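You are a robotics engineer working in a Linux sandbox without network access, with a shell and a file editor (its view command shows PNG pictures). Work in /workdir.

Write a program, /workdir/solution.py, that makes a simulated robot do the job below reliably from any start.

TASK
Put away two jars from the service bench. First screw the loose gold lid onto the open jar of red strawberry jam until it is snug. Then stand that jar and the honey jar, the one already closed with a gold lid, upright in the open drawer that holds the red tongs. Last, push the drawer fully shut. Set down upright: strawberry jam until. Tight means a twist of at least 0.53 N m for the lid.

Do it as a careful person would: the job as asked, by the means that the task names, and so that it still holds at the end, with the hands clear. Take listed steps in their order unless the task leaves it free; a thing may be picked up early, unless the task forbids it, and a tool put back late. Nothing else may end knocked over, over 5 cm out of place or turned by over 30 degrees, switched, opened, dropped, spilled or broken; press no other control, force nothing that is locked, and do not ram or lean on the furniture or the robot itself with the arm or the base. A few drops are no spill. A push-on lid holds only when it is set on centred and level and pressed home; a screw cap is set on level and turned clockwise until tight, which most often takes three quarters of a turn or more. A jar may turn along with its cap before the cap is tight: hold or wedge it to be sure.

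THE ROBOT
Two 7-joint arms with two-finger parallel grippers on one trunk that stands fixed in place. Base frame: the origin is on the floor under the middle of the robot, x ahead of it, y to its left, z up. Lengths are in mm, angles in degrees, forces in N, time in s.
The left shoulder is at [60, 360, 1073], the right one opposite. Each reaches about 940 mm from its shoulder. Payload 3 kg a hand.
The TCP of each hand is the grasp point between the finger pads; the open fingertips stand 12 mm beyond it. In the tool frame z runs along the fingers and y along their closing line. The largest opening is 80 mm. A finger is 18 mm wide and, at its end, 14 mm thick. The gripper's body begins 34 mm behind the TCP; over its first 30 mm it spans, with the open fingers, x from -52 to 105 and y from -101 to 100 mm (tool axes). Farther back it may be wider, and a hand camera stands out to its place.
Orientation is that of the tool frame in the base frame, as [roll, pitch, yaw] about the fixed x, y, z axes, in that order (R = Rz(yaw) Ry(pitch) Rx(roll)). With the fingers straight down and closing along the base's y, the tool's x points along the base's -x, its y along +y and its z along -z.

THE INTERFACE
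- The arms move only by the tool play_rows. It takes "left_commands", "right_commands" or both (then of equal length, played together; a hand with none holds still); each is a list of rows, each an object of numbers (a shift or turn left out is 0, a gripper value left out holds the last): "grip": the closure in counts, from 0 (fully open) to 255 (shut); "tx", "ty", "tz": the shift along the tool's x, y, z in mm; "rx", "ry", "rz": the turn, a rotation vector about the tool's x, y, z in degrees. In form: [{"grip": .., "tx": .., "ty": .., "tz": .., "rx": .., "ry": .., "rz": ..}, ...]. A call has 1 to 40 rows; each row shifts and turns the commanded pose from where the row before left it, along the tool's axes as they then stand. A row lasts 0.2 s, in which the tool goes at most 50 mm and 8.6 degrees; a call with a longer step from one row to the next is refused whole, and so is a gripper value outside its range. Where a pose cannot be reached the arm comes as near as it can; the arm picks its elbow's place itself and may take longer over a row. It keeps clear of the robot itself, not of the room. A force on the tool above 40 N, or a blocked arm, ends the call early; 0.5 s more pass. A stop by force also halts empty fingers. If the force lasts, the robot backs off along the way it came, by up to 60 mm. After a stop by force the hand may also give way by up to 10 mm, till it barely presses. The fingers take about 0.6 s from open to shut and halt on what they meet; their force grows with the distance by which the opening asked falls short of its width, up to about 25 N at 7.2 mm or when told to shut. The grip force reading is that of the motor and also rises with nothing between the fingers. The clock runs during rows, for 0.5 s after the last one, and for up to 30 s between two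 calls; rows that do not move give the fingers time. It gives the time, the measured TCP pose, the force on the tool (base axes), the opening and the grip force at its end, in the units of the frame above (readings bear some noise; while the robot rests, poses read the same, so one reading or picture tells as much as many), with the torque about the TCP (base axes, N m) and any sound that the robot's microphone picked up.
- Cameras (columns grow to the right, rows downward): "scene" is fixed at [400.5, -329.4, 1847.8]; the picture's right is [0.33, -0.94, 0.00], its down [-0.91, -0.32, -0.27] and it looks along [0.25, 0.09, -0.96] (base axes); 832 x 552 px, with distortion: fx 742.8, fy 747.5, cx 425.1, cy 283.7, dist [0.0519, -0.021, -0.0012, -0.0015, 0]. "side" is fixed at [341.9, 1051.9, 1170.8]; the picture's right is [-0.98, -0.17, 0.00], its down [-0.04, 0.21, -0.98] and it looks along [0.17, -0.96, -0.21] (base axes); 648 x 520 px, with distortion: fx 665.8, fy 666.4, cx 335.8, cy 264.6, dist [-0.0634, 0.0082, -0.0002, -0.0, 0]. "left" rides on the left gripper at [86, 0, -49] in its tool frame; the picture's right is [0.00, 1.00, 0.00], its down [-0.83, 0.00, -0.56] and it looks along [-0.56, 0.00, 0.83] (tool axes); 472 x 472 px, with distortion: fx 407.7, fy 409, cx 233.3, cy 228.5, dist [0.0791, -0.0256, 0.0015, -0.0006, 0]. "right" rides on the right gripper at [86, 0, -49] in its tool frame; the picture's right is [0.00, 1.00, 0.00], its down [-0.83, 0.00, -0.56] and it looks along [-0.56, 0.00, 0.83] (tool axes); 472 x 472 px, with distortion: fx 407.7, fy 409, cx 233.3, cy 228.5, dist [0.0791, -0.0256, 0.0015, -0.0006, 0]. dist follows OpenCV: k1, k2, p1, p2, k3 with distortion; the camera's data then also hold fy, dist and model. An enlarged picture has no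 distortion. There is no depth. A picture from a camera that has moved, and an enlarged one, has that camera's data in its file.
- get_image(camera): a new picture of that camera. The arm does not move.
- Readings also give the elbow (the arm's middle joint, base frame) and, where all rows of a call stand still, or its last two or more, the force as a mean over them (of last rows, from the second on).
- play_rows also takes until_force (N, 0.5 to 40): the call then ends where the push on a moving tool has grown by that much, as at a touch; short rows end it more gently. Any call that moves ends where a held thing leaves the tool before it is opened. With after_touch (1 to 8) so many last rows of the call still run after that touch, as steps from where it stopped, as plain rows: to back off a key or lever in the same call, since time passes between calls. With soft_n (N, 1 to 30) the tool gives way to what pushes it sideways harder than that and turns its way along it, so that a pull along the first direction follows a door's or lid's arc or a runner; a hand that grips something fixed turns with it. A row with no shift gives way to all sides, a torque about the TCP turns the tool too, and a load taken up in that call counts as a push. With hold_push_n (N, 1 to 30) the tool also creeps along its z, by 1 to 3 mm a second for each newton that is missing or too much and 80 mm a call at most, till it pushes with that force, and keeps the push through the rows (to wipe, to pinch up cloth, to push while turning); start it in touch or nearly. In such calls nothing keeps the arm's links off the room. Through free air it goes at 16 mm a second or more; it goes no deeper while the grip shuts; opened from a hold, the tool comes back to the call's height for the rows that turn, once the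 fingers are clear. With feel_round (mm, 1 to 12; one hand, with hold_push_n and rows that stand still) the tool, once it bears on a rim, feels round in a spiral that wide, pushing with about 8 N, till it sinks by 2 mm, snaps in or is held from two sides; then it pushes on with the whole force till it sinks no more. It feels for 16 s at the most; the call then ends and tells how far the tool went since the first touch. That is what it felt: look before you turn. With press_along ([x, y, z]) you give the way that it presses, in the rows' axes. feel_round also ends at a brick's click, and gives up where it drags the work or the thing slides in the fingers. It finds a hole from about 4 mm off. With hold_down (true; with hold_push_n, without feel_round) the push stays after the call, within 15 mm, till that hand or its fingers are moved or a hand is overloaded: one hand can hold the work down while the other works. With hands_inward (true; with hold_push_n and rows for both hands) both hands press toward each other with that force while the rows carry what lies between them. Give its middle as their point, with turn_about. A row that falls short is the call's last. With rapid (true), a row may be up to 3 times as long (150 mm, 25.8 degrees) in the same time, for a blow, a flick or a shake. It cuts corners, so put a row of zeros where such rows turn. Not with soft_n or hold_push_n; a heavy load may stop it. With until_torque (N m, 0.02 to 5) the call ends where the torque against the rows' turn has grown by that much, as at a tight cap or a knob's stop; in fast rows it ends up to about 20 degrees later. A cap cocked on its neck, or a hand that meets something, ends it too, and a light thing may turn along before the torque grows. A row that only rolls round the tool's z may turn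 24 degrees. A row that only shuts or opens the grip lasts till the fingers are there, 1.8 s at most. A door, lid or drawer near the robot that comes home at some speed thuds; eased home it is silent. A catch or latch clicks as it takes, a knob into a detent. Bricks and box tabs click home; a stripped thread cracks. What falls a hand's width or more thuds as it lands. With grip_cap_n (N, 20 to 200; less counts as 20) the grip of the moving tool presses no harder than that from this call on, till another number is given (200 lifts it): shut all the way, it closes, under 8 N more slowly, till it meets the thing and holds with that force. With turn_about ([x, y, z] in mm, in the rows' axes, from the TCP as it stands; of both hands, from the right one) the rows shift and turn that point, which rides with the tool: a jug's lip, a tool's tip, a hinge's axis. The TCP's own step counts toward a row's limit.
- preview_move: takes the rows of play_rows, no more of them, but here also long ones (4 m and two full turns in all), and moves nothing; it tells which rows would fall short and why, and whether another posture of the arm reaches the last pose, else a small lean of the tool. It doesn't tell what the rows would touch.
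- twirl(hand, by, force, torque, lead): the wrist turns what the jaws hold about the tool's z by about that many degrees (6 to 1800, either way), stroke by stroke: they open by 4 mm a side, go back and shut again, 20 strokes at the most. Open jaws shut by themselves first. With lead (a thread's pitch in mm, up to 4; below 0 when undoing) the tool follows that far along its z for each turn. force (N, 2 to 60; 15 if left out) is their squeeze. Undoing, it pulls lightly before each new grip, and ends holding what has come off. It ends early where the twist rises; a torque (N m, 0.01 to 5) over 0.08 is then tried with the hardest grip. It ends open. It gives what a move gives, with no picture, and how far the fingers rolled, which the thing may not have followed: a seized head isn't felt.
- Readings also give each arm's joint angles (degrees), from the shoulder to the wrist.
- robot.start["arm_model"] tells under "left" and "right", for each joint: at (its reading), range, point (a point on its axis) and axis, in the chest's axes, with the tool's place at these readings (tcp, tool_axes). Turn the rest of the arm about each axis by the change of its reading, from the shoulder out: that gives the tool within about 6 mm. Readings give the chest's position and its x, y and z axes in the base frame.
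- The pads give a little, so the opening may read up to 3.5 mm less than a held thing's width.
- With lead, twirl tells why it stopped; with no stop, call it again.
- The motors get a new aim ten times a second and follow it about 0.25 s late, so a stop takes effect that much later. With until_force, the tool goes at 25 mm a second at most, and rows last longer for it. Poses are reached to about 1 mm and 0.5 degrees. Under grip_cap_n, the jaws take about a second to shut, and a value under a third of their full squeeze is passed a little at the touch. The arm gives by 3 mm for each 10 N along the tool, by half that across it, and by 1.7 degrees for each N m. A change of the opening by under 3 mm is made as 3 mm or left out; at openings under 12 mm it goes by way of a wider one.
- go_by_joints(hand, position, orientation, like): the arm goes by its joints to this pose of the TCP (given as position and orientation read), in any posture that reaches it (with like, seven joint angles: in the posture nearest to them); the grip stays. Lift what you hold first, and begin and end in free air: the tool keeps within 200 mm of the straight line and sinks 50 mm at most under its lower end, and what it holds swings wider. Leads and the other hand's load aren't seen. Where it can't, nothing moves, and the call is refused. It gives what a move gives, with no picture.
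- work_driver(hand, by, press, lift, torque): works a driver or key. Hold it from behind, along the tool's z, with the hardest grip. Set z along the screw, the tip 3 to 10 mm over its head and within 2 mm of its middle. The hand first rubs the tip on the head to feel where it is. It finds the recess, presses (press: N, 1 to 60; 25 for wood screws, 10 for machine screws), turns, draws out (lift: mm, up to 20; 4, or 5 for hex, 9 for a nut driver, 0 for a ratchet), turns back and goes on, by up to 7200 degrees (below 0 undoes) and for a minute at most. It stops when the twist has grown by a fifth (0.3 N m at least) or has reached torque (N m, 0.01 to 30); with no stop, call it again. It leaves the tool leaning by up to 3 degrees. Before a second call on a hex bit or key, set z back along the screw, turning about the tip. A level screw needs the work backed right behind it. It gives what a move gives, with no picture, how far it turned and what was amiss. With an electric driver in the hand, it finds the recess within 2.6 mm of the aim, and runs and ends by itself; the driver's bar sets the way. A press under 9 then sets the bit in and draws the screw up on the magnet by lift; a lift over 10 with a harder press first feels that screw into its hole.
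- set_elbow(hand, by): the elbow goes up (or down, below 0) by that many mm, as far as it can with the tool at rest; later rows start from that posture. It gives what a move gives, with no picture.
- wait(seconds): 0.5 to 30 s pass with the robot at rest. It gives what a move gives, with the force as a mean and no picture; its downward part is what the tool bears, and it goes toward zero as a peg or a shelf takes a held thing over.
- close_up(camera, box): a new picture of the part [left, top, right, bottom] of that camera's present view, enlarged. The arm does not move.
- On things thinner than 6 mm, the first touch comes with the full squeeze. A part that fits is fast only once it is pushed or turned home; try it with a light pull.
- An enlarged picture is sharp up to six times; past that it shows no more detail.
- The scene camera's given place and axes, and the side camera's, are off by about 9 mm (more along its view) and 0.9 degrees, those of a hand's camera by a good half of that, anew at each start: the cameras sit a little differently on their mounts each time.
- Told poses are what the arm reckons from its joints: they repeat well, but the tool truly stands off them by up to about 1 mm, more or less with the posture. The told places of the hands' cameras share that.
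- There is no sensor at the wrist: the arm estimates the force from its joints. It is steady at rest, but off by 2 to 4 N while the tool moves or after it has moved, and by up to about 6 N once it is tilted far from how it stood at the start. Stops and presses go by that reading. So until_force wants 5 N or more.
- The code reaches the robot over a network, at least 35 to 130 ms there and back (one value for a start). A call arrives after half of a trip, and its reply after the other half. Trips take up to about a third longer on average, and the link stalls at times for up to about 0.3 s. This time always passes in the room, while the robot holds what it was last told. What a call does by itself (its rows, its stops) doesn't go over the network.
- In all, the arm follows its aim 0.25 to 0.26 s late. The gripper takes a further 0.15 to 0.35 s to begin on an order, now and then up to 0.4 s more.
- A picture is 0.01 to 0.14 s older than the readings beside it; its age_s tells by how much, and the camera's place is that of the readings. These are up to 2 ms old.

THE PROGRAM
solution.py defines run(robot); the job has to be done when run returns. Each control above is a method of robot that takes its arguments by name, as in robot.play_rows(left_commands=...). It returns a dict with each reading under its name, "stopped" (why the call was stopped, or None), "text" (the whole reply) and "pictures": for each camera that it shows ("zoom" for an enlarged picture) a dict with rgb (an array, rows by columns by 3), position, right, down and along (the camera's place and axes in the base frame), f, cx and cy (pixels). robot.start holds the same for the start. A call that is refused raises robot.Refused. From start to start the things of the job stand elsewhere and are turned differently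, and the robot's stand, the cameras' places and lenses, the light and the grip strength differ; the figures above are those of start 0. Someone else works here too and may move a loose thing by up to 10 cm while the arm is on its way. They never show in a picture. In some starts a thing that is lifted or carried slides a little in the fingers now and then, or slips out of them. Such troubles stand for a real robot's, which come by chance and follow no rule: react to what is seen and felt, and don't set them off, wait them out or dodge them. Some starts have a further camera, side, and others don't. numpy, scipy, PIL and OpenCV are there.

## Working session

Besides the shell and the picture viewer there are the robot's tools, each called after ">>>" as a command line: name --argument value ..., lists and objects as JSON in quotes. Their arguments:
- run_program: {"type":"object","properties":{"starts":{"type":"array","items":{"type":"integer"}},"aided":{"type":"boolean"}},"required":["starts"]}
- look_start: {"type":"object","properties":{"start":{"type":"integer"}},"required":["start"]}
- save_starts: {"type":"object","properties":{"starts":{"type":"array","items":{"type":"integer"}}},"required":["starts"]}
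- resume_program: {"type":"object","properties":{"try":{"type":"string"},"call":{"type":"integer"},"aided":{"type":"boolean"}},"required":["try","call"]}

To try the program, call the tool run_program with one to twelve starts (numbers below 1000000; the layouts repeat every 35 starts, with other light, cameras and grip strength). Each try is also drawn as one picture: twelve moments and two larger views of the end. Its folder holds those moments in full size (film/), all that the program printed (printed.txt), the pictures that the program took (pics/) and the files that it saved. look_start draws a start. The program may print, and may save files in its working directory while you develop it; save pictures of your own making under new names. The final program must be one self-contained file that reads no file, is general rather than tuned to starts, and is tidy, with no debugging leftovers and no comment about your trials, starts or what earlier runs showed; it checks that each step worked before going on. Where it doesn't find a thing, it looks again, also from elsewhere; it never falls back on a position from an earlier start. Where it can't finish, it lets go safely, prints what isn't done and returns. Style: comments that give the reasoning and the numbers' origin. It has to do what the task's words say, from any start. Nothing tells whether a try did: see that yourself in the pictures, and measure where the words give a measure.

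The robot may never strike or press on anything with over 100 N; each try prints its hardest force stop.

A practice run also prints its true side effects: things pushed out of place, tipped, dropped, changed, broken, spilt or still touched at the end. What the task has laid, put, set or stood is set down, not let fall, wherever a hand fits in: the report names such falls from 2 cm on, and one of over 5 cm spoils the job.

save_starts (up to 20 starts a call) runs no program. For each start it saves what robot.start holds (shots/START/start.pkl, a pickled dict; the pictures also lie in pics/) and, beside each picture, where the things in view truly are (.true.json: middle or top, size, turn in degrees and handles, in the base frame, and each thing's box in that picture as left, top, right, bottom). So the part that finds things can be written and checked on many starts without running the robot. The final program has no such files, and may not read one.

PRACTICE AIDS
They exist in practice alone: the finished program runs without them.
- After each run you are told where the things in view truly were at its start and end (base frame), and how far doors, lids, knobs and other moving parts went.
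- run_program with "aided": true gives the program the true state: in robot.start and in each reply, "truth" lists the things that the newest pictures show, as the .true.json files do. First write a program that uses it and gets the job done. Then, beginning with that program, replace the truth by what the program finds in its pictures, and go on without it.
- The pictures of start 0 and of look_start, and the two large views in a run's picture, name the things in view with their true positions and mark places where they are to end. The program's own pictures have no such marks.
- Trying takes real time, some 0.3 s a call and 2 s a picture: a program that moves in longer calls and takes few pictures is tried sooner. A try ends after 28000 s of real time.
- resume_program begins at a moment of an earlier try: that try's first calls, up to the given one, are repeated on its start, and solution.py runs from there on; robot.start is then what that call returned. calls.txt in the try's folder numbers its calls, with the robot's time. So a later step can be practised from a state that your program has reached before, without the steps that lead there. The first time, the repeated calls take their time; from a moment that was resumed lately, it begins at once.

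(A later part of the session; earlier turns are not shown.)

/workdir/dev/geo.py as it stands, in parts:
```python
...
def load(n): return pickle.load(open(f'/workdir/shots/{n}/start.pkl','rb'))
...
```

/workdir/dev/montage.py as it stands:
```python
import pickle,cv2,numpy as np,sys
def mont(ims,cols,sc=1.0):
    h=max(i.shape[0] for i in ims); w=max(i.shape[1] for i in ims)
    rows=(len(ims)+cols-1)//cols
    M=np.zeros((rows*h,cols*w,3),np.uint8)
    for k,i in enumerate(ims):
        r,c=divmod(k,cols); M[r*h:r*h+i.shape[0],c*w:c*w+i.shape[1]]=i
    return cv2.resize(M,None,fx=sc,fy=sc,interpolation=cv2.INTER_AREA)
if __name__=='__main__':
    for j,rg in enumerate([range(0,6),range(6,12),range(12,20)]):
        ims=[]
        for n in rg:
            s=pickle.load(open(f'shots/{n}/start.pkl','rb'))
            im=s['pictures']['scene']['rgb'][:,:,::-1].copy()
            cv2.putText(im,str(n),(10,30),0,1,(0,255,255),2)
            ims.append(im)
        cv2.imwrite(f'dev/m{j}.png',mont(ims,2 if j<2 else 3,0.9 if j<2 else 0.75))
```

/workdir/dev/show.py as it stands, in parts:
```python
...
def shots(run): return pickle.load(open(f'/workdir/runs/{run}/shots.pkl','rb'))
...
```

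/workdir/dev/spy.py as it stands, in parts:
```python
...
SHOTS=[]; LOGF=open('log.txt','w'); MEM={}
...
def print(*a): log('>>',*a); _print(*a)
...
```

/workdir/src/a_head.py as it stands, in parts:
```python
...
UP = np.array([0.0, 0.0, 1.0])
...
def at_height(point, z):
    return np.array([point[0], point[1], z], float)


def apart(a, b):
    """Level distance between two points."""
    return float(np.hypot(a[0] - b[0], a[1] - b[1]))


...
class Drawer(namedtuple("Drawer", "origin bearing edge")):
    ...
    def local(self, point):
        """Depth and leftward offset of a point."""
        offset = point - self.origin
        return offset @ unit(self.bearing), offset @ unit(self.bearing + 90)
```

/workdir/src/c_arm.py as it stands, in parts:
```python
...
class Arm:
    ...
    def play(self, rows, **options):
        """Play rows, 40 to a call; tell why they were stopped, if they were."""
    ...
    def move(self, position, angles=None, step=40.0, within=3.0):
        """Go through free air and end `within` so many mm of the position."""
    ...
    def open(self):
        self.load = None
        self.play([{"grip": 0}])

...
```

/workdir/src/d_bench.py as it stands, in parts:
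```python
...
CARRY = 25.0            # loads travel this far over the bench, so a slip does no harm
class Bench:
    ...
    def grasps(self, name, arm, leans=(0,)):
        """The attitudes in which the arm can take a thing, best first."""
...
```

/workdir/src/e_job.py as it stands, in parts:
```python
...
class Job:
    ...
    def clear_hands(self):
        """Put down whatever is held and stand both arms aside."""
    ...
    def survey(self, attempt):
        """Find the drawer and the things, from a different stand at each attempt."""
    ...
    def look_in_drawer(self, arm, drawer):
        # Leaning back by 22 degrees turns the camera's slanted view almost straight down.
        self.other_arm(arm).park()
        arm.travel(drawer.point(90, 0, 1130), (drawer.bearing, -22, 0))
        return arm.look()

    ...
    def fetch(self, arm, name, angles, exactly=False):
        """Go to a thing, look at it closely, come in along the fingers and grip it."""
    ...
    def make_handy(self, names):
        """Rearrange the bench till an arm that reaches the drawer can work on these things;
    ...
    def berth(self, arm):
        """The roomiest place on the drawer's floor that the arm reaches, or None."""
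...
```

View /workdir/runs/012_start62/film.png

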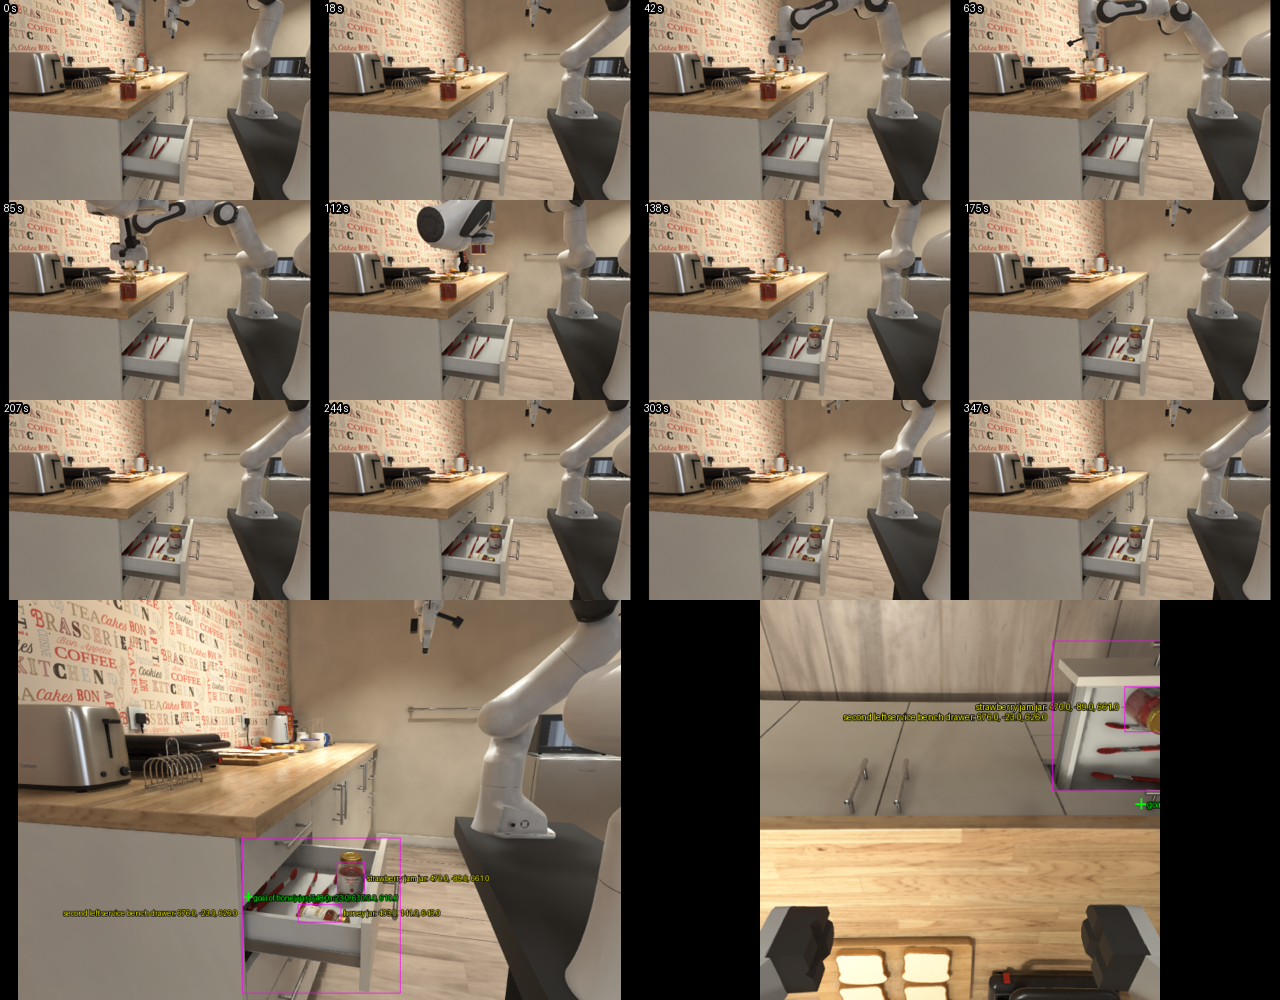

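>>> run_program --starts '[67,68,69,70,74,79,80,84,92,95,97,100]'

```text
start 67: the program ran to its end; ended at 271 s after 130 calls; force stops 0; side effects: none; picture: runs/013_start67/film.png
truly, at the start (base frame, mm): strawberry jam jar middle [711.0, -241.0, 951.0], turned 45.0 degrees; second left service bench drawer inside top [801.0, 27.0, 610.0], turned -90.0 degrees; honey jar middle [700.0, 65.0, 948.0], turned 109.0 degrees; second left service bench drawer middle [729.0, 27.0, 626.0], slid to 240.0 (shut 0.0, open 655.0); lid middle [700.0, 65.0, 992.0], turned 109.0 degrees; lid middle [730.0, -66.0, 907.0], turned -90.0 degrees
truly, at the end (base frame, mm): strawberry jam jar middle [771.0, -38.0, 661.0], turned 100.0 degrees; honey jar middle [773.0, 162.0, 658.0], turned 133.0 degrees; second left service bench drawer middle [969.0, 27.0, 626.0], slid to -0.0 (shut 0.0, open 655.0)
truly, parts that move: second left service bench drawer slides from 0 (shut) to 655 (open) mm: 240 at the start, -0 to 240 on the way, -0 at the end; top left service bench drawer slides from 0 (shut) to 655 (open) mm: 0 at the start, 0 to 0 on the way, 0 at the end; toaster browning dial turns from 0 (shut) to 250 (open) degrees: 100 at the start, 100 to 100 on the way, 100 at the end; toaster cancel button slides from 0 (shut) to 2 (open) mm: -0 at the start, -0 to -0 on the way, -0 at the end; sandwich press switch turns from -7 (shut) to 7 (open) degrees: -7 at the start, -7 to -7 on the way, -7 at the end; third left service bench drawer slides from 0 (shut) to 655 (open) mm: 0 at the start, 0 to 0 on the way, 0 at the end
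seat [ 0.5 -0.   5.2]
seat [-1.1  0.6 -0.4]
twist 0.98 5
stowed 0.8 0.62
Trying again: the honey jar slipped out of the left hand.
stowed 2.5 0.61
short -0.2 True

start 68: the program ran to its end; ended at 262 s after 130 calls; force stops 0; side effects: none; picture: runs/013_start68/film.png
truly, at the start (base frame, mm): strawberry jam jar middle [824.0, -284.0, 951.0], turned 147.0 degrees; second left service bench drawer inside top [801.0, 77.0, 610.0], turned -90.0 degrees; honey jar middle [743.0, 299.0, 948.0], turned -80.0 degrees; second left service bench drawer middle [729.0, 77.0, 626.0], slid to 240.0 (shut 0.0, open 655.0); lid middle [743.0, 299.0, 992.0], turned -80.0 degrees; lid middle [730.0, 43.0, 907.0], turned -90.0 degrees
truly, at the end (base frame, mm): strawberry jam jar middle [760.0, 215.0, 661.0], turned 23.0 degrees; honey jar middle [766.0, 96.0, 658.0], turned -75.0 degrees; second left service bench drawer middle [969.0, 77.0, 626.0], slid to -0.0 (shut 0.0, open 655.0)
truly, parts that move: second left service bench drawer slides from 0 (shut) to 655 (open) mm: 240 at the start, -0 to 240 on the way, -0 at the end; sandwich press switch turns from -7 (shut) to 7 (open) degrees: -7 at the start, -7 to -7 on the way, -7 at the end; sandwich press lid turns from 0 (shut) to 100 (open) degrees: -0 at the start, -0 to -0 on the way, -0 at the end; top left service bench drawer slides from 0 (shut) to 655 (open) mm: 0 at the start, 0 to 0 on the way, 0 at the end; toaster browning dial turns from 0 (shut) to 250 (open) degrees: 100 at the start, 100 to 100 on the way, 100 at the end; toaster lever slides from 0 (shut) to 76 (open) mm: -0 at the start, -0 to -0 on the way, -0 at the end; left service bench cupboard door turns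 from 0 (shut) to 94 (open) degrees: 0 at the start, 0 to 0 on the way, 0 at the end; third left service bench drawer slides from 0 (shut) to 655 (open) mm: 0 at the start, 0 to 0 on the way, 0 at the end
seat [-0.   0.2  0.2]
twist 0.96 16
stowed 6.4 0.66
stowed 0.7 0.68
short -2.4 True

start 69: the program ran to its end; ended at 299 s after 142 calls; force stops 0; side effects: none; picture: runs/013_start69/film.png
truly, at the start (base frame, mm): strawberry jam jar middle [877.0, -194.0, 951.0], turned 120.0 degrees; second left service bench drawer inside top [851.0, 77.0, 610.0], turned -90.0 degrees; honey jar middle [812.0, 282.0, 948.0], turned -139.0 degrees; second left service bench drawer middle [779.0, 77.0, 626.0], slid to 240.0 (shut 0.0, open 655.0); lid middle [812.0, 282.0, 992.0], turned -139.0 degrees; lid middle [780.0, -134.0, 907.0], turned -90.0 degrees
truly, at the end (base frame, mm): strawberry jam jar middle [817.0, 23.0, 661.0], turned 175.0 degrees; honey jar middle [818.0, 214.0, 658.0], turned -132.0 degrees; second left service bench drawer middle [1019.0, 77.0, 626.0], slid to -0.0 (shut 0.0, open 655.0)
truly, parts that move: second left service bench drawer slides from 0 (shut) to 655 (open) mm: 240 at the start, -0 to 240 on the way, -0 at the end; sandwich press switch turns from -7 (shut) to 7 (open) degrees: -7 at the start, -7 to -7 on the way, -7 at the end; sandwich press lid turns from 0 (shut) to 100 (open) degrees: -0 at the start, -0 to -0 on the way, -0 at the end; top left service bench drawer slides from 0 (shut) to 655 (open) mm: 0 at the start, 0 to 0 on the way, 0 at the end; toaster browning dial turns from 0 (shut) to 250 (open) degrees: 100 at the start, 100 to 100 on the way, 100 at the end; toaster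 cancel button slides from 0 (shut) to 2 (open) mm: -0 at the start, -0 to -0 on the way, -0 at the end; toaster lever slides from 0 (shut) to 76 (open) mm: -0 at the start, -0 to -0 on the way, -0 at the end; third left service bench drawer slides from 0 (shut) to 655 (open) mm: 0 at the start, 0 to 0 on the way, 0 at the end
Trying again: the lid slipped out of the right hand.
seat [-0.2 -0.2  7.1]
seat [-4.1  1.2 -0.5]
twist 0.85 6
stowed 2.1 0.69
stowed 0.7 0.66
short -6.1 True

start 70: the program ran to its end; ended at 220 s after 100 calls; force stops 0; side effects: none; picture: runs/013_start70/film.png
truly, at the start (base frame, mm): strawberry jam jar middle [802.0, -372.0, 951.0], turned 33.0 degrees; second left service bench drawer inside top [751.0, -223.0, 610.0], turned -90.0 degrees; honey jar middle [710.0, -122.0, 948.0], turned -142.0 degrees; second left service bench drawer middle [679.0, -223.0, 626.0], slid to 240.0 (shut 0.0, open 655.0); lid middle [710.0, -122.0, 992.0], turned -142.0 degrees
truly, at the end (base frame, mm): strawberry jam jar middle [717.0, -283.0, 661.0], turned 99.0 degrees; honey jar middle [717.0, -163.0, 658.0], turned -162.0 degrees; second left service bench drawer middle [919.0, -223.0, 626.0], slid to -0.0 (shut 0.0, open 655.0)
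truly, parts that move: second left service bench drawer slides from 0 (shut) to 655 (open) mm: 240 at the start, -0 to 240 on the way, -0 at the end; toaster browning dial turns from 0 (shut) to 250 (open) degrees: 100 at the start, 100 to 100 on the way, 100 at the end; top left service bench drawer slides from 0 (shut) to 655 (open) mm: 0 at the start, 0 to 0 on the way, 0 at the end; toaster cancel button slides from 0 (shut) to 2 (open) mm: -0 at the start, -0 to -0 on the way, -0 at the end; sandwich press switch turns from -7 (shut) to 7 (open) degrees: -7 at the start, -7 to -7 on the way, -7 at the end; sandwich press lid turns from 0 (shut) to 100 (open) degrees: -0 at the start, -0 to -0 on the way, -0 at the end; toaster lever slides from 0 (shut) to 76 (open) mm: -0 at the start, -0 to -0 on the way, -0 at the end; third left service bench drawer slides from 0 (shut) to 655 (open) mm: 0 at the start, 0 to 0 on the way, 0 at the end
seat [-0.   0.7  1.5]
twist 0.81 5
stowed 0.6 0.65
stowed 0.7 0.63
short 0.6 True

start 74: the program ran to its end; ended at 274 s after 128 calls; force stops 0; side effects: none; picture: runs/013_start74/film.png
truly, at the start (base frame, mm): strawberry jam jar middle [755.0, -687.0, 951.0], turned -149.0 degrees; second left service bench drawer inside top [798.0, -618.0, 610.0], turned -135.0 degrees; honey jar middle [977.0, -492.0, 948.0], turned -81.0 degrees; second left service bench drawer middle [747.0, -567.0, 626.0], slid to 240.0 (shut 0.0, open 655.0)
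truly, at the end (base frame, mm): strawberry jam jar middle [731.0, -634.0, 661.0], turned -88.0 degrees; honey jar middle [814.0, -549.0, 658.0], turned -118.0 degrees; second left service bench drawer middle [916.0, -737.0, 626.0], slid to -0.0 (shut 0.0, open 655.0)
truly, parts that move: second left service bench drawer slides from 0 (shut) to 655 (open) mm: 240 at the start, -0 to 240 on the way, -0 at the end; toaster browning dial turns from 0 (shut) to 250 (open) degrees: 100 at the start, 100 to 100 on the way, 100 at the end; top left service bench drawer slides from 0 (shut) to 655 (open) mm: 0 at the start, 0 to 0 on the way, 0 at the end; toaster cancel button slides from 0 (shut) to 2 (open) mm: -0 at the start, -0 to -0 on the way, -0 at the end; sandwich press switch turns from -7 (shut) to 7 (open) degrees: -7 at the start, -7 to -7 on the way, -7 at the end; sandwich press lid turns from 0 (shut) to 100 (open) degrees: -0 at the start, -0 to -0 on the way, -0 at the end; toaster lever slides from 0 (shut) to 76 (open) mm: -0 at the start, -0 to -0 on the way, -0 at the end; third left service bench drawer slides from 0 (shut) to 655 (open) mm: 0 at the start, 0 to 0 on the way, 0 at the end
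seat [-0.2  0.8  0.4]
twist 0.9 10
stowed 2.4 0.67
stowed 1.2 0.67
short -4.0 True

start 79: the program ran to its end; ended at 257 s after 120 calls; force stops 0; side effects: none; picture: runs/013_start79/film.png
truly, at the start (base frame, mm): strawberry jam jar middle [669.0, -233.0, 951.0], turned -177.0 degrees; second left service bench drawer inside top [751.0, 277.0, 610.0], turned -90.0 degrees; honey jar middle [849.0, 100.0, 948.0], turned -3.0 degrees; second left service bench drawer middle [679.0, 277.0, 626.0], slid to 240.0 (shut 0.0, open 655.0); lid middle [680.0, -3.0, 907.0], turned -90.0 degrees; lid middle [849.0, 100.0, 992.0], turned -3.0 degrees; toast rack middle [915.0, 227.0, 960.0], turned -90.0 degrees
truly, at the end (base frame, mm): strawberry jam jar middle [714.0, 221.0, 661.0], turned -124.0 degrees; honey jar middle [716.0, 361.0, 658.0], turned 15.0 degrees; second left service bench drawer middle [919.0, 277.0, 626.0], slid to -0.0 (shut 0.0, open 655.0)
truly, parts that move: second left service bench drawer slides from 0 (shut) to 655 (open) mm: 240 at the start, -0 to 240 on the way, -0 at the end; sandwich press switch turns from -7 (shut) to 7 (open) degrees: -7 at the start, -7 to -7 on the way, -7 at the end; sandwich press lid turns from 0 (shut) to 100 (open) degrees: -0 at the start, -0 to -0 on the way, -0 at the end; top left service bench drawer slides from 0 (shut) to 655 (open) mm: 0 at the start, 0 to 0 on the way, 0 at the end; left service bench cupboard door turns from 0 (shut) to 94 (open) degrees: 0 at the start, 0 to 0 on the way, 0 at the end; toaster browning dial turns from 0 (shut) to 250 (open) degrees: 100 at the start, 100 to 100 on the way, 100 at the end; toaster lever slides from 0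 (shut) to 76 (open) mm: -0 at the start, -0 to -0 on the way, -0 at the end; toaster cancel button slides from 0 (shut) to 2 (open) mm: -0 at the start, -0 to -0 on the way, -0 at the end
seat [0.7 0.4 7.4]
seat [-1.2 -2.3 -0.2]
twist 0.91 5
stowed 2.1 0.66
stowed 0.9 0.69
short -2.7 True

start 80: the program ran to its end; ended at 227 s after 102 calls; force stops 0; side effects: none; picture: runs/013_start80/film.png
truly, at the start (base frame, mm): strawberry jam jar middle [632.0, -292.0, 951.0], turned -113.0 degrees; second left service bench drawer inside top [751.0, 177.0, 610.0], turned -90.0 degrees; honey jar middle [678.0, 220.0, 948.0], turned 10.0 degrees; second left service bench drawer middle [679.0, 177.0, 626.0], slid to 240.0 (shut 0.0, open 655.0); lid middle [678.0, 220.0, 992.0], turned 10.0 degrees; lid middle [680.0, -78.0, 907.0], turned -90.0 degrees; slice of bread middle [947.0, -360.0, 929.0]
truly, at the end (base frame, mm): strawberry jam jar middle [722.0, 120.0, 661.0], turned -39.0 degrees; honey jar middle [720.0, 317.0, 658.0], turned 23.0 degrees; second left service bench drawer middle [919.0, 177.0, 626.0], slid to -0.0 (shut 0.0, open 655.0)
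truly, parts that move: second left service bench drawer slides from 0 (shut) to 655 (open) mm: 240 at the start, -0 to 240 on the way, -0 at the end; sandwich press switch turns from -7 (shut) to 7 (open) degrees: -7 at the start, -7 to -7 on the way, -7 at the end; sandwich press lid turns from 0 (shut) to 100 (open) degrees: -0 at the start, -0 to -0 on the way, -0 at the end; top left service bench drawer slides from 0 (shut) to 655 (open) mm: 0 at the start, 0 to 0 on the way, 0 at the end; toaster browning dial turns from 0 (shut) to 250 (open) degrees: 100 at the start, 100 to 100 on the way, 100 at the end; left service bench cupboard door turns from 0 (shut) to 94 (open) degrees: 0 at the start, 0 to 0 on the way, 0 at the end; third left service bench drawer slides from 0 (shut) to 655 (open) mm: 0 at the start, 0 to 0 on the way, 0 at the end
seat [ 0.5  0.1 -0. ]
twist 0.87 10
stowed 2.1 0.69
stowed 0.8 0.75
short 1.2 True

start 84: the program ran to its end; ended at 259 s after 113 calls; force stops 0; side effects: none; picture: runs/013_start84/film.png
truly, at the start (base frame, mm): strawberry jam jar middle [907.0, -345.0, 951.0], turned -62.0 degrees; honey jar middle [791.0, 324.0, 948.0], turned 62.0 degrees; second left service bench drawer middle [779.0, 177.0, 626.0], slid to 240.0 (shut 0.0, open 655.0); lid middle [791.0, 324.0, 992.0], turned 62.0 degrees; lid middle [780.0, -100.0, 907.0], turned -90.0 degrees
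truly, at the end (base frame, mm): strawberry jam jar middle [813.0, 119.0, 661.0], turned 11.0 degrees; honey jar middle [816.0, 318.0, 658.0], turned 64.0 degrees; second left service bench drawer middle [1019.0, 177.0, 626.0], slid to -0.0 (shut 0.0, open 655.0)
truly, parts that move: second left service bench drawer slides from 0 (shut) to 655 (open) mm: 240 at the start, -0 to 240 on the way, -0 at the end; sandwich press switch turns from -7 (shut) to 7 (open) degrees: -7 at the start, -7 to -7 on the way, -7 at the end; sandwich press lid turns from 0 (shut) to 100 (open) degrees: -0 at the start, -0 to -0 on the way, -0 at the end; top left service bench drawer slides from 0 (shut) to 655 (open) mm: 0 at the start, 0 to 0 on the way, 0 at the end; left service bench cupboard door turns from 0 (shut) to 94 (open) degrees: 0 at the start, 0 to 0 on the way, 0 at the end; toaster browning dial turns from 0 (shut) to 250 (open) degrees: 100 at the start, 100 to 100 on the way, 100 at the end; toaster lever slides from 0 (shut) to 76 (open) mm: -0 at the start, -0 to -0 on the way, -0 at the end; third left service bench drawer slides from 0 (shut) to 655 (open) mm: 0 at the start, 0 to 0 on the way, 0 at the end
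seat [-0.  -0.1  7.5]
seat [5.3 3.2 0.5]
twist 0.83 8
stowed 2.0 0.65
stowed 0.6 0.69
short -6.6 True

start 92: the program ran to its end; ended at 291 s after 133 calls; force stops 0; side effects: none; picture: runs/013_start92/film.png
truly, at the start (base frame, mm): strawberry jam jar middle [935.0, -559.0, 951.0], turned 108.0 degrees; second left service bench drawer inside top [901.0, -173.0, 610.0], turned -90.0 degrees; honey jar middle [911.0, -310.0, 948.0], turned -73.0 degrees; second left service bench drawer middle [829.0, -173.0, 626.0], slid to 240.0 (shut 0.0, open 655.0)
truly, at the end (base frame, mm): strawberry jam jar middle [868.0, -237.0, 661.0], turned -161.0 degrees; honey jar middle [868.0, -118.0, 658.0], turned -78.0 degrees; second left service bench drawer middle [1069.0, -173.0, 626.0], slid to -0.0 (shut 0.0, open 655.0)
truly, parts that move: second left service bench drawer slides from 0 (shut) to 655 (open) mm: 240 at the start, -0 to 240 on the way, -0 at the end; sandwich press switch turns from -7 (shut) to 7 (open) degrees: -7 at the start, -7 to -7 on the way, -7 at the end; sandwich press lid turns from 0 (shut) to 100 (open) degrees: -0 at the start, -0 to -0 on the way, -0 at the end; top left service bench drawer slides from 0 (shut) to 655 (open) mm: 0 at the start, 0 to 0 on the way, 0 at the end; toaster browning dial turns from 0 (shut) to 250 (open) degrees: 100 at the start, 100 to 100 on the way, 100 at the end; toaster cancel button slides from 0 (shut) to 2 (open) mm: -0 at the start, -0 to -0 on the way, -0 at the end; toaster lever slides from 0 (shut) to 76 (open) mm: -0 at the start, -0 to -0 on the way, -0 at the end; third left service bench drawer slides from 0 (shut) to 655 (open) mm: 0 at the start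, 0 to 0 on the way, 0 at the end
seat [-0.6  0.3 -0.8]
twist 0.86 9
stowed 0.4 0.68
stowed 0.4 0.67
short 1.4 True

start 95: the program ran to its end; ended at 289 s after 132 calls; force stops 0; side effects: none; picture: runs/013_start95/film.png
truly, at the start (base frame, mm): strawberry jam jar middle [985.0, -280.0, 951.0], turned 16.0 degrees; second left service bench drawer inside top [851.0, -23.0, 610.0], turned -90.0 degrees; honey jar middle [800.0, 11.0, 948.0], turned 77.0 degrees; second left service bench drawer middle [779.0, -23.0, 626.0], slid to 240.0 (shut 0.0, open 655.0); lid middle [800.0, 11.0, 992.0], turned 77.0 degrees
truly, at the end (base frame, mm): strawberry jam jar middle [811.0, -84.0, 661.0], turned 86.0 degrees; honey jar middle [815.0, 115.0, 658.0], turned 105.0 degrees; second left service bench drawer middle [1019.0, -23.0, 626.0], slid to -0.0 (shut 0.0, open 655.0)
truly, parts that move: second left service bench drawer slides from 0 (shut) to 655 (open) mm: 240 at the start, -0 to 240 on the way, -0 at the end; sandwich press switch turns from -7 (shut) to 7 (open) degrees: -7 at the start, -7 to -7 on the way, -7 at the end; sandwich press lid turns from 0 (shut) to 100 (open) degrees: -0 at the start, -0 to -0 on the way, -0 at the end; toaster browning dial turns from 0 (shut) to 250 (open) degrees: 100 at the start, 100 to 100 on the way, 100 at the end; top left service bench drawer slides from 0 (shut) to 655 (open) mm: 0 at the start, 0 to 0 on the way, 0 at the end; toaster cancel button slides from 0 (shut) to 2 (open) mm: -0 at the start, -0 to -0 on the way, -0 at the end; toaster lever slides from 0 (shut) to 76 (open) mm: -0 at the start, -0 to -0 on the way, -0 at the end; left service bench cupboard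 door turns from 0 (shut) to 94 (open) degrees: 0 at the start, 0 to 0 on the way, 0 at the end
seat [0.1 0.  7.8]
seat [-0.4 -1.2 -0. ]
twist 0.91 7
stowed 3.0 0.74
stowed 1.5 0.7
short -4.0 True

start 97: the program ran to its end; ended at 228 s after 109 calls; force stops 0; side effects: none; picture: runs/013_start97/film.png
truly, at the start (base frame, mm): strawberry jam jar middle [737.0, -128.0, 951.0], turned 147.0 degrees; second left service bench drawer inside top [751.0, -23.0, 610.0], turned -90.0 degrees; honey jar middle [642.0, 115.0, 948.0], turned 51.0 degrees; second left service bench drawer middle [679.0, -23.0, 626.0], slid to 240.0 (shut 0.0, open 655.0); lid middle [642.0, 115.0, 992.0], turned 51.0 degrees; lid middle [680.0, -232.0, 907.0], turned -90.0 degrees
truly, at the end (base frame, mm): strawberry jam jar middle [719.0, -84.0, 661.0], turned -128.0 degrees; honey jar middle [720.0, 125.0, 658.0], turned 74.0 degrees; second left service bench drawer middle [919.0, -23.0, 626.0], slid to -0.0 (shut 0.0, open 655.0)
truly, parts that move: second left service bench drawer slides from 0 (shut) to 655 (open) mm: 240 at the start, -0 to 240 on the way, -0 at the end; sandwich press switch turns from -7 (shut) to 7 (open) degrees: -7 at the start, -7 to -7 on the way, -7 at the end; top left service bench drawer slides from 0 (shut) to 655 (open) mm: 0 at the start, 0 to 0 on the way, 0 at the end; sandwich press lid turns from 0 (shut) to 100 (open) degrees: -0 at the start, -0 to -0 on the way, -0 at the end; toaster browning dial turns from 0 (shut) to 250 (open) degrees: 100 at the start, 100 to 100 on the way, 100 at the end; toaster cancel button slides from 0 (shut) to 2 (open) mm: -0 at the start, -0 to -0 on the way, -0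 at the end; toaster lever slides from 0 (shut) to 76 (open) mm: -0 at the start, -0 to -0 on the way, -0 at the end; third left service bench drawer slides from 0 (shut) to 655 (open) mm: 0 at the start, 0 to 0 on the way, 0 at the end
seat [1.  0.2 3.2]
twist 0.86 14
stowed 1.2 0.7
stowed 8.0 0.64
short 2.0 True

start 100: the program ran to its end; ended at 298 s after 148 calls; force stops 0; side effects: none; picture: runs/013_start100/film.png
truly, at the start (base frame, mm): strawberry jam jar middle [816.0, 10.0, 951.0], turned 72.0 degrees; second left service bench drawer inside top [618.0, 374.0, 610.0], turned -45.0 degrees; honey jar middle [519.0, 526.0, 948.0], turned 40.0 degrees; second left service bench drawer middle [567.0, 323.0, 626.0], slid to 240.0 (shut 0.0, open 655.0); lid middle [519.0, 526.0, 992.0], turned 40.0 degrees; lid middle [639.0, 252.0, 907.0], turned -45.0 degrees; toast rack middle [643.0, 581.0, 960.0], turned -45.0 degrees
truly, at the end (base frame, mm): strawberry jam jar middle [497.0, 445.0, 661.0], turned -57.0 degrees; honey jar middle [581.0, 361.0, 658.0], turned 66.0 degrees; second left service bench drawer middle [737.0, 492.0, 626.0], slid to -0.0 (shut 0.0, open 655.0)
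truly, parts that move: second left service bench drawer slides from 0 (shut) to 655 (open) mm: 240 at the start, -0 to 240 on the way, -0 at the end; sandwich press switch turns from -7 (shut) to 7 (open) degrees: -7 at the start, -7 to -7 on the way, -7 at the end; top left service bench drawer slides from 0 (shut) to 655 (open) mm: 0 at the start, 0 to 0 on the way, 0 at the end; toaster browning dial turns from 0 (shut) to 250 (open) degrees: 100 at the start, 100 to 100 on the way, 100 at the end; toaster cancel button slides from 0 (shut) to 2 (open) mm: -0 at the start, -0 to -0 on the way, -0 at the end; toaster lever slides from 0 (shut) to 76 (open) mm: -0 at the start, -0 to -0 on the way, -0 at the end; left service bench cupboard door turns from 0 (shut) to 94 (open) degrees: 0 at the start, 0 to 0 on the way, 0 at the end; third left service bench drawer slides from 0 (shut) to 655 (open) mm: 0 at the start, 0 to 0 on the way, 0 at the end
seat [ 0.1 -0.1 -0.3]
twist 0.81 5
stowed 0.6 0.73
Trying again: the honey jar slipped out of the left hand.
Trying again: the honey jar was not seen.
stowed 1.8 0.68
short -2.7 True
```

```bash
cd /workdir; for r in 013_start67 013_start69 013_start100; do echo == $r; grep -B5 -A3 "slipped" runs/$r/log.txt | cut -c1-250; done; grep -n "was not seen" -B22 -A30 runs/013_start100/log.txt | cut -c1-150 | grep -v "swing<travel<survey\|PIC.*survey"
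```

```text
== 013_start67
  PIC 13 left sight<inspect<fetch<stow<<lambda> 
   155.5 l feel<fetch<stow<<lambda> [700.0, 65.1, 996.0] [-179.9, 0.1, 155.0] F [-0.7, -0.3, 1.2] Tz 0.24 op 80.0 0.1 q [26, 31, -2, 84, 1, 63, -1]  
   157.2 l close<fetch<stow<<lambda> [699.9, 64.8, 996.1] [180.0, 0.1, 155.0] F [-0.2, 0.4, 1.3] Tz 0.27 op 58.3 31.0 q [26, 31, -2, 84, 1, 63, -1]  
   158.9 l move<stow<<lambda> [700.3, 64.7, 1021.0] [179.9, 0.2, 155.0] F [0.5, -0.4, -5.5] Tz 0.17 op 58.3 31.0 q [26, 30, -2, 82, 1, 66, -1]  
   160.8 l move<stow<<lambda> [617.4, 111.4, 1021.4] [179.9, 0.0, 167.0] F [0.0, 0.2, 1.3] Tz 0.12 op 0.0 20.9 q [28, 13, -4, 108, 1, 58, 10] STOP  the held thing left the tool; the commanded pose is now the measured one 
>> Trying again: the honey jar slipped out of the left hand.
   162.4 l open<clear_hands [617.4, 111.7, 1021.4] [179.9, -0.1, 167.0] F [-0.1, 0.3, 1.3] Tz 0.11 op 79.9 0.1 q [28, 13, -4, 108, 1, 58, 10]  
   164.4 l move<rise<travel<park<clear_hands [617.1, 111.6, 1199.6] [179.9, -0.1, 167.0] F [-0.2, -0.3, 1.0] Tz 0.24 op 79.9 0.1 q [27, 9, -3, 88, 0, 83, 10]  
   167.0 l swing<travel<park<clear_hands [299.4, 500.1, 1300.0] [180.0, -0.1, 179.9] F [0.5, 0.7, 0.5] Tz 0.11 op 79.9 0.0 q [-31, -46, 0, 124, 0, 101, -31]  
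== 013_start69
    67.4 r move<inspect<pinpoint<fetch<set_lid_on<close_jam [782.0, -133.3, 1060.2] [-179.8, 0.2, -162.7] F [-0.5, -0.8, 0.8] Tz 0.02 op 80.1 0.1 q [25, 43, -13, 56, 9, 80, -3]  
  PIC 9 right sight<inspect<pinpoint<fetch<set_lid_on<close_jam 
    75.8 r feel<fetch<set_lid_on<close_jam [778.8, -134.3, 915.6] [-179.9, -0.4, -162.0] F [-0.1, -2.7, 1.6] Tz -0.05 op 80.1 0.0 q [25, 47, -11, 70, 9, 63, -5]  
    77.7 r close<fetch<set_lid_on<close_jam [778.8, -134.3, 915.6] [-179.9, -0.4, -162.0] F [-0.1, -2.8, 1.5] Tz -0.06 op 59.8 24.9 q [25, 47, -11, 70, 9, 63, -5]  
    80.7 r move<set_lid_on<close_jam [778.4, -134.5, 1055.5] [179.8, 0.3, -162.5] F [0.3, -3.4, 1.0] Tz -0.03 op 0.0 19.4 q [24, 42, -11, 59, 8, 78, -3] STOP  the held thing left the tool; the commanded pose is now the measured one heard: thud 
>> Trying again: the lid slipped out of the right hand.
    82.1 r open<clear_hands [778.5, -134.7, 1055.6] [179.8, 0.3, -162.5] F [0.0, -3.8, 0.8] Tz -0.03 op 80.1 0.1 q [24, 42, -11, 59, 8, 78, -3]  
    83.8 r move<rise<travel<park<clear_hands [744.3, -145.8, 1200.1] [179.8, 0.3, -162.5] F [0.7, 0.4, -0.5] Tz -0.02 op 80.1 0.0 q [22, 38, -11, 44, 7, 97, -2]  
    87.0 r swing<travel<park<clear_hands [299.2, -499.9, 1300.1] [179.9, 0.0, -179.7] F [-0.2, -1.7, -0.8] Tz -0.07 op 80.1 0.1 q [-31, -46, 0, 124, 0, 101, -31]  
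== 013_start100
   170.6 l move<inspect<fetch<stow<<lambda> [521.2, 522.3, 1080.4] [-179.9, 0.2, -160.7] F [0.0, -1.8, 0.1] Tz 0.08 op 80.0 0.1 q [-23, -10, 3, 129, 0, 61, 0]  
  PIC 14 left sight<inspect<fetch<stow<<lambda> 
   176.0 l feel<fetch<stow<<lambda> [518.0, 526.1, 996.6] [180.0, 0.2, -160.7] F [0.0, 0.3, 2.2] Tz 0.09 op 80.0 0.1 q [-23, -4, 3, 136, 0, 48, 0]  
   177.7 l close<fetch<stow<<lambda> [518.1, 526.1, 996.0] [180.0, -0.2, -160.3] F [-0.2, 0.6, 1.8] Tz 0.12 op 58.2 42.7 q [-23, -4, 3, 135, 0, 48, 0]  
   179.2 l move<stow<<lambda> [517.8, 526.1, 1020.6] [-180.0, 0.0, -160.8] F [-0.9, -0.5, -2.1] Tz -0.05 op 40.2 0.1 q [-22, -6, 2, 134, 0, 52, -1] STOP  the held thing left the tool; the commanded pose is now the measured one 
>> Trying again: the honey jar slipped out of the left hand.
   180.8 l open<clear_hands [517.9, 526.1, 1020.9] [-180.0, 0.0, -160.8] F [-1.2, -0.3, -1.9] Tz -0.06 op 79.8 0.1 q [-22, -6, 2, 134, 0, 52, -1]  
   182.7 l move<rise<travel<park<clear_hands [517.2, 526.0, 1199.9] [-180.0, 0.1, -160.8] F [-0.4, 0.5, -1.3] Tz 0.09 op 79.8 0.1 q [-22, -13, 2, 114, 0, 78, -1]  
   184.5 l swing<travel<park<clear_hands [300.0, 499.7, 1300.0] [179.9, 0.1, 180.0] F [0.4, 0.7, -1.0] Tz 0.1 op 79.8 0.0 q [-31, -46, 0, 125, 0, 101, -31]  
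87-  PIC 14 left sight<inspect<fetch<stow<<lambda> 
88-   176.0 l feel<fetch<stow<<lambda> [518.0, 526.1, 996.6] [180.0, 0.2, -160.7] F [0.0, 0.3, 2.2] Tz 0.09 op 80.0 0.1 q [-23, -4, 3, 136, 0, 48, 0] 
89-   177.7 l close<fetch<stow<<lambda> [518.1, 526.1, 996.0] [180.0, -0.2, -160.3] F [-0.2, 0.6, 1.8] Tz 0.12 op 58.2 42.7 q [-23, -4, 3, 135, 0, 48,
90-   179.2 l move<stow<<lambda> [517.8, 526.1, 1020.6] [-180.0, 0.0, -160.8] F [-0.9, -0.5, -2.1] Tz -0.05 op 40.2 0.1 q [-22, -6, 2, 134, 0, 52, -1]
91->> Trying again: the honey jar slipped out of the left hand.
92-   180.8 l open<clear_hands [517.9, 526.1, 1020.9] [-180.0, 0.0, -160.8] F [-1.2, -0.3, -1.9] Tz -0.06 op 79.8 0.1 q [-22, -6, 2, 134, 0, 52, -1]  
93-   182.7 l move<rise<travel<park<clear_hands [517.2, 526.0, 1199.9] [-180.0, 0.1, -160.8] F [-0.4, 0.5, -1.3] Tz 0.09 op 79.8 0.1 q [-22, -13, 2, 1
94-   184.5 l swing<travel<park<clear_hands [300.0, 499.7, 1300.0] [179.9, 0.1, 180.0] F [0.4, 0.7, -1.0] Tz 0.1 op 79.8 0.0 q [-31, -46, 0, 125, 0, 1
101-   193.1 r swing<travel<park<survey [299.5, -500.6, 1299.8] [-180.0, 0.0, -179.8] F [0.0, 2.0, 1.0] Tz 0.01 op 79.9 0.1 q [-31, -46, 0, 125, 0, 10
108-   201.7 l swing<travel<park<survey [299.7, 499.8, 1299.8] [179.9, 0.0, 179.7] F [0.5, -0.5, -0.5] Tz 0.08 op 79.8 0.0 q [-31, -46, 0, 125, 0, 101
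109:>> Trying again: the honey jar was not seen.
116-   209.5 r swing<travel<park<survey [301.3, -499.9, 1300.2] [-179.8, -0.1, -180.0] F [0.4, 0.6, 1.2] Tz -0.13 op 79.9 0.0 q [-31, -46, 0, 124, 0, 
123-   216.6 l swing<travel<park<survey [299.7, 499.9, 1300.6] [-179.9, -0.1, -179.9] F [-0.2, -0.5, -0.9] Tz 0.08 op 79.8 0.0 q [-31, -46, 0, 124, 0,
124-   219.4 l swing<travel<fetch<stow<<lambda> [517.5, 526.2, 1201.0] [-179.8, 0.1, -160.1] F [0.7, -1.0, -1.9] Tz 0.08 op 79.8 0.0 q [-23, -13, 3, 1
125-   221.9 l move<travel<fetch<stow<<lambda> [519.2, 525.4, 1079.0] [179.7, 0.0, -160.1] F [-1.3, 0.6, 0.4] Tz 0.05 op 79.8 0.0 q [-22, -10, 3, 129,
126-   222.7 l move<inspect<fetch<stow<<lambda> [519.2, 525.3, 1080.0] [-179.8, -0.1, -160.1] F [-0.9, 0.4, -0.4] Tz 0.05 op 79.8 0.0 q [-22, -10, 2, 
127-  PIC 27 left sight<inspect<fetch<stow<<lambda> 
128-   228.1 l feel<fetch<stow<<lambda> [517.9, 526.5, 996.1] [-179.8, -0.1, -160.1] F [-0.7, -1.2, 1.2] Tz 0.14 op 79.8 0.1 q [-22, -4, 2, 136, 0, 48
129-   229.8 l close<fetch<stow<<lambda> [517.9, 526.6, 996.1] [179.8, 0.0, -160.4] F [-0.5, -1.6, 0.5] Tz 0.21 op 58.0 43.1 q [-22, -4, 2, 136, 0, 48
130-   231.6 l move<stow<<lambda> [517.7, 526.8, 1020.7] [-179.9, -0.2, -160.1] F [-0.1, -0.6, -8.1] Tz 0.05 op 58.0 42.9 q [-22, -6, 2, 134, 0, 52, 0
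131-   235.2 l move<stow<<lambda> [410.7, 188.1, 1020.3] [-179.8, 0.1, -135.4] F [0.7, 1.1, -5.9] Tz 0.04 op 58.0 42.5 q [-4, -27, 30, 151, 16, 54, 57
132-   239.3 l move<lower<stow<<lambda> [411.2, 188.0, 719.7] [179.8, 0.1, -135.4] F [-0.5, -0.7, -3.8] Tz 0.03 op 58.0 42.3 q [15, 29, 2, 149, -38, 2
133-   243.2 l feel<lower<stow<<lambda> [410.9, 188.2, 706.3] [179.8, -0.1, -135.5] F [0.2, -1.0, -5.1] Tz -0.02 op 58.0 42.6 q [18, 31, 0, 148, -36, 
134-   244.4 l open<lower<stow<<lambda> [410.9, 188.0, 706.4] [179.8, 0.0, -135.5] F [0.1, -1.1, -0.2] Tz -0.01 op 80.0 0.0 q [18, 31, 0, 148, -36, 0,
135-   246.2 l move<lower<stow<<lambda> [410.4, 189.1, 765.3] [-179.8, -0.2, -135.4] F [-1.0, -0.3, -2.6] Tz -0.06 op 80.0 0.0 q [6, 19, 12, 153, -30,
136-   246.9 l move<stow<<lambda> [410.8, 188.6, 795.8] [179.9, 0.1, -135.4] F [0.3, -0.5, -2.1] Tz 0.12 op 80.0 0.0 q [0, 13, 20, 155, -23, 12, 87]  
137-  PIC 28 left stow<<lambda> 
138->> stowed 1.8 0.68
139-   250.2 l move<rise<travel<park<shut_drawer [410.2, 188.8, 1200.1] [179.9, 0.0, -135.4] F [-0.3, 1.1, -1.5] Tz 0.09 op 80.0 0.0 q [-3, -33, 22, 1
```

```bash
cd /workdir; cat dev/show.py; ls dev; grep -n "" runs/012_start62/calls.txt | sed -n 70,84p | cut -c1-200
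```

```text
import sys,pickle,cv2,numpy as np
sys.path.insert(0,'/workdir/dev')
from montage import mont
def shots(run): return pickle.load(open(f'/workdir/runs/{run}/shots.pkl','rb'))
if __name__=='__main__':
    ims=[]
    cols=int(sys.argv[1]); sc=float(sys.argv[2])
    for a in sys.argv[3:]:
        run,idx=a.split(':'); S=shots(run)
        ids=range(len(S)) if idx=='*' else [int(i) for i in idx.split(',')]
        for i in ids:
            if i>=len(S): continue
            im=S[i]['pic']['rgb'][:,:,::-1].copy(); cv2.putText(im,f'{run[4:]}:{i}',(5,20),0,.7,(0,255,255),2); ims.append(im)
    cv2.imwrite('/workdir/dev/a.png',mont(ims,cols,sc))
a.png
b.png
ba0.py
ba1.py
ba2.py
build.sh
camerr.pkl
col.py
collect.py
d1.png
d2.png
d3.png
d4.png
exp_t.py
ferr.pkl
fing.py
fing2.py
fing3.py
geo.py
lay.py
lg.sh
m0.png
m1.png
m2.png
m3.png
montage.py
plan.py
push.py
rel.py
show.py
slide.py
spy.py
stub.py
tab.py
v2.py
v3.py
v4.py
v5.py
v6.py
vis.py
xlib.py
70:70 132.5 s play_rows
71:71 134.3 s play_rows
72:72 135.2 s play_rows
73:73 135.3 s get_image
74:74 138.3 s play_rows
75:75 140.7 s go_by_joints
76:76 143.8 s go_by_joints
77:77 146.4 s play_rows
78:78 147.1 s play_rows
79:79 147.2 s get_image
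80:80 152.6 s play_rows
81:81 154.4 s play_rows
82:82 156.2 s play_rows
83:83 158.0 s play_rows
84:84 159.4 s play_rows
```

```bash
cd /workdir; cat > dev/drop.py <<'E'
# ---- practice experiment: let the honey jar go on its way to the drawer and see how it lies
def run(robot):
    job=Job(robot); job.clear_hands(); job.survey(0)
    b,d=job.bench,job.drawer; name='honey jar'
    arm=job.make_handy([name]); job.fetch(arm,name,b.grasps(name,arm)[0]); arm.move(arm.position+CARRY*UP,step=8)
    place=job.berth(arm); rng=np.random.default_rng(int(abs(b.places[name][0])*1000)%100000)
    want=d.edge-rng.uniform(-5,70)
    p0=arm.position; p1=at_height(place,p0[2]); n=int(np.ceil(apart(p0,p1)/28)); st=(p1-p0)/n
    rows=[]; sh=st@arm.axes
    for i in range(n):
        r=dict(tx=float(sh[0]),ty=float(sh[1]),tz=float(sh[2]))
        if d.local(p0+(i+2.5)*st)[0]<want: r['grip']=0
        rows.append(r)
    arm.load=None; arm.play(rows); arm.open(); o=robot.wait(seconds=3); arm.readings.update(o)
    arm=min(job.arms,key=lambda a:apart(a.shoulder,d.origin))
    job.look_in_drawer(arm,d)
    T=SHOTS[-1]['truth']
    for t in T:
        if t['name'][:3] in('hon','lid','red','ton') and 'centre' in t:
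            print(t['name'],np.round(d.local(np.array(t['centre']))),t['centre'][2],t.get('tilt'),t.get('size'))
    print('want',round(want),'edge',round(d.edge), 'from',np.round(d.local(p0)),'to',np.round(d.local(p1)))
    pickle.dump(tuple(d),open('drawer.pkl','wb'))
    job.clear_hands()
E
cat src/a_head.py src/b_vision.py src/c_arm.py src/d_bench.py src/e_job.py dev/drop.py dev/spy.py > solution.py; python3 -m py_compile solution.py; rm -rf __pycache__; python3 - <<'E'
import pickle
S=pickle.load(open('/workdir/runs/012_start62/shots.pkl','rb'))
for t in S[6]['truth']: print(t)
print()
for s in S[17:26]:
    for t in s['truth']:
        if t['name'][:3] in('hon','lid'): print(t)
E
```

```text
{'name': 'strawberry jam jar', 'centre': [737.0, -128.0, 951.0], 'size': [72.0, 72.0, 103.0], 'yaw': 147.0, 'tilt': 0, 'foot_top_z': [900.0, 1003.0]}
{'name': 'second left service bench drawer inside', 'top': [751.0, -23.0, 610.0], 'size': [416.0, 666.0], 'yaw': -90.0}
{'name': 'honey jar', 'centre': [642.0, 115.0, 948.0], 'size': [70.0, 70.0, 96.0], 'yaw': 51.0, 'tilt': 0, 'foot_top_z': [900.0, 996.0]}
{'name': 'second left service bench drawer', 'centre': [679.0, -23.0, 626.0], 'handles': [[350.0, -23.0, 645.0]], 'moves': 'slides', 'axis': [-1.0, 0.0, 0.0], 'now': 240.0, 'shut_open': [0.0, 655.0]}
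{'name': 'lid', 'centre': [642.0, 115.0, 992.0], 'size': [60.0, 59.0, 14.0], 'yaw': 51.0, 'tilt': 0, 'foot_top_z': [985.0, 999.0]}
{'name': 'lid', 'centre': [680.0, -232.0, 907.0], 'size': [61.0, 61.0, 14.0], 'yaw': -90.0, 'tilt': 0, 'foot_top_z': [900.0, 914.0]}

{'name': 'honey jar', 'centre': [493.0, 141.0, 645.0], 'size': [70.0, 70.0, 96.0], 'yaw': 82.0, 'tilt': 90, 'foot_top_z': [608.0, 682.0]}
{'name': 'honey jar', 'centre': [493.0, 141.0, 645.0], 'size': [70.0, 70.0, 96.0], 'yaw': 82.0, 'tilt': 90, 'foot_top_z': [608.0, 682.0]}
{'name': 'honey jar', 'centre': [493.0, 141.0, 645.0], 'size': [70.0, 70.0, 96.0], 'yaw': 82.0, 'tilt': 90, 'foot_top_z': [608.0, 682.0]}
{'name': 'honey jar', 'centre': [493.0, 141.0, 645.0], 'size': [70.0, 70.0, 96.0], 'yaw': 82.0, 'tilt': 90, 'foot_top_z': [608.0, 682.0]}
{'name': 'honey jar', 'centre': [493.0, 141.0, 645.0], 'size': [70.0, 70.0, 96.0], 'yaw': 82.0, 'tilt': 90, 'foot_top_z': [608.0, 682.0]}
{'name': 'honey jar', 'centre': [493.0, 141.0, 645.0], 'size': [70.0, 70.0, 96.0], 'yaw': 82.0, 'tilt': 90, 'foot_top_z': [608.0, 682.0]}
{'name': 'honey jar', 'centre': [493.0, 141.0, 645.0], 'size': [70.0, 70.0, 96.0], 'yaw': 82.0, 'tilt': 90, 'foot_top_z': [608.0, 682.0]}
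{'name': 'honey jar', 'centre': [493.0, 141.0, 645.0], 'size': [70.0, 70.0, 96.0], 'yaw': 82.0, 'tilt': 90, 'foot_top_z': [608.0, 682.0]}
{'name': 'honey jar', 'centre': [493.0, 141.0, 645.0], 'size': [70.0, 70.0, 96.0], 'yaw': 82.0, 'tilt': 90, 'foot_top_z': [608.0, 682.0]}
```

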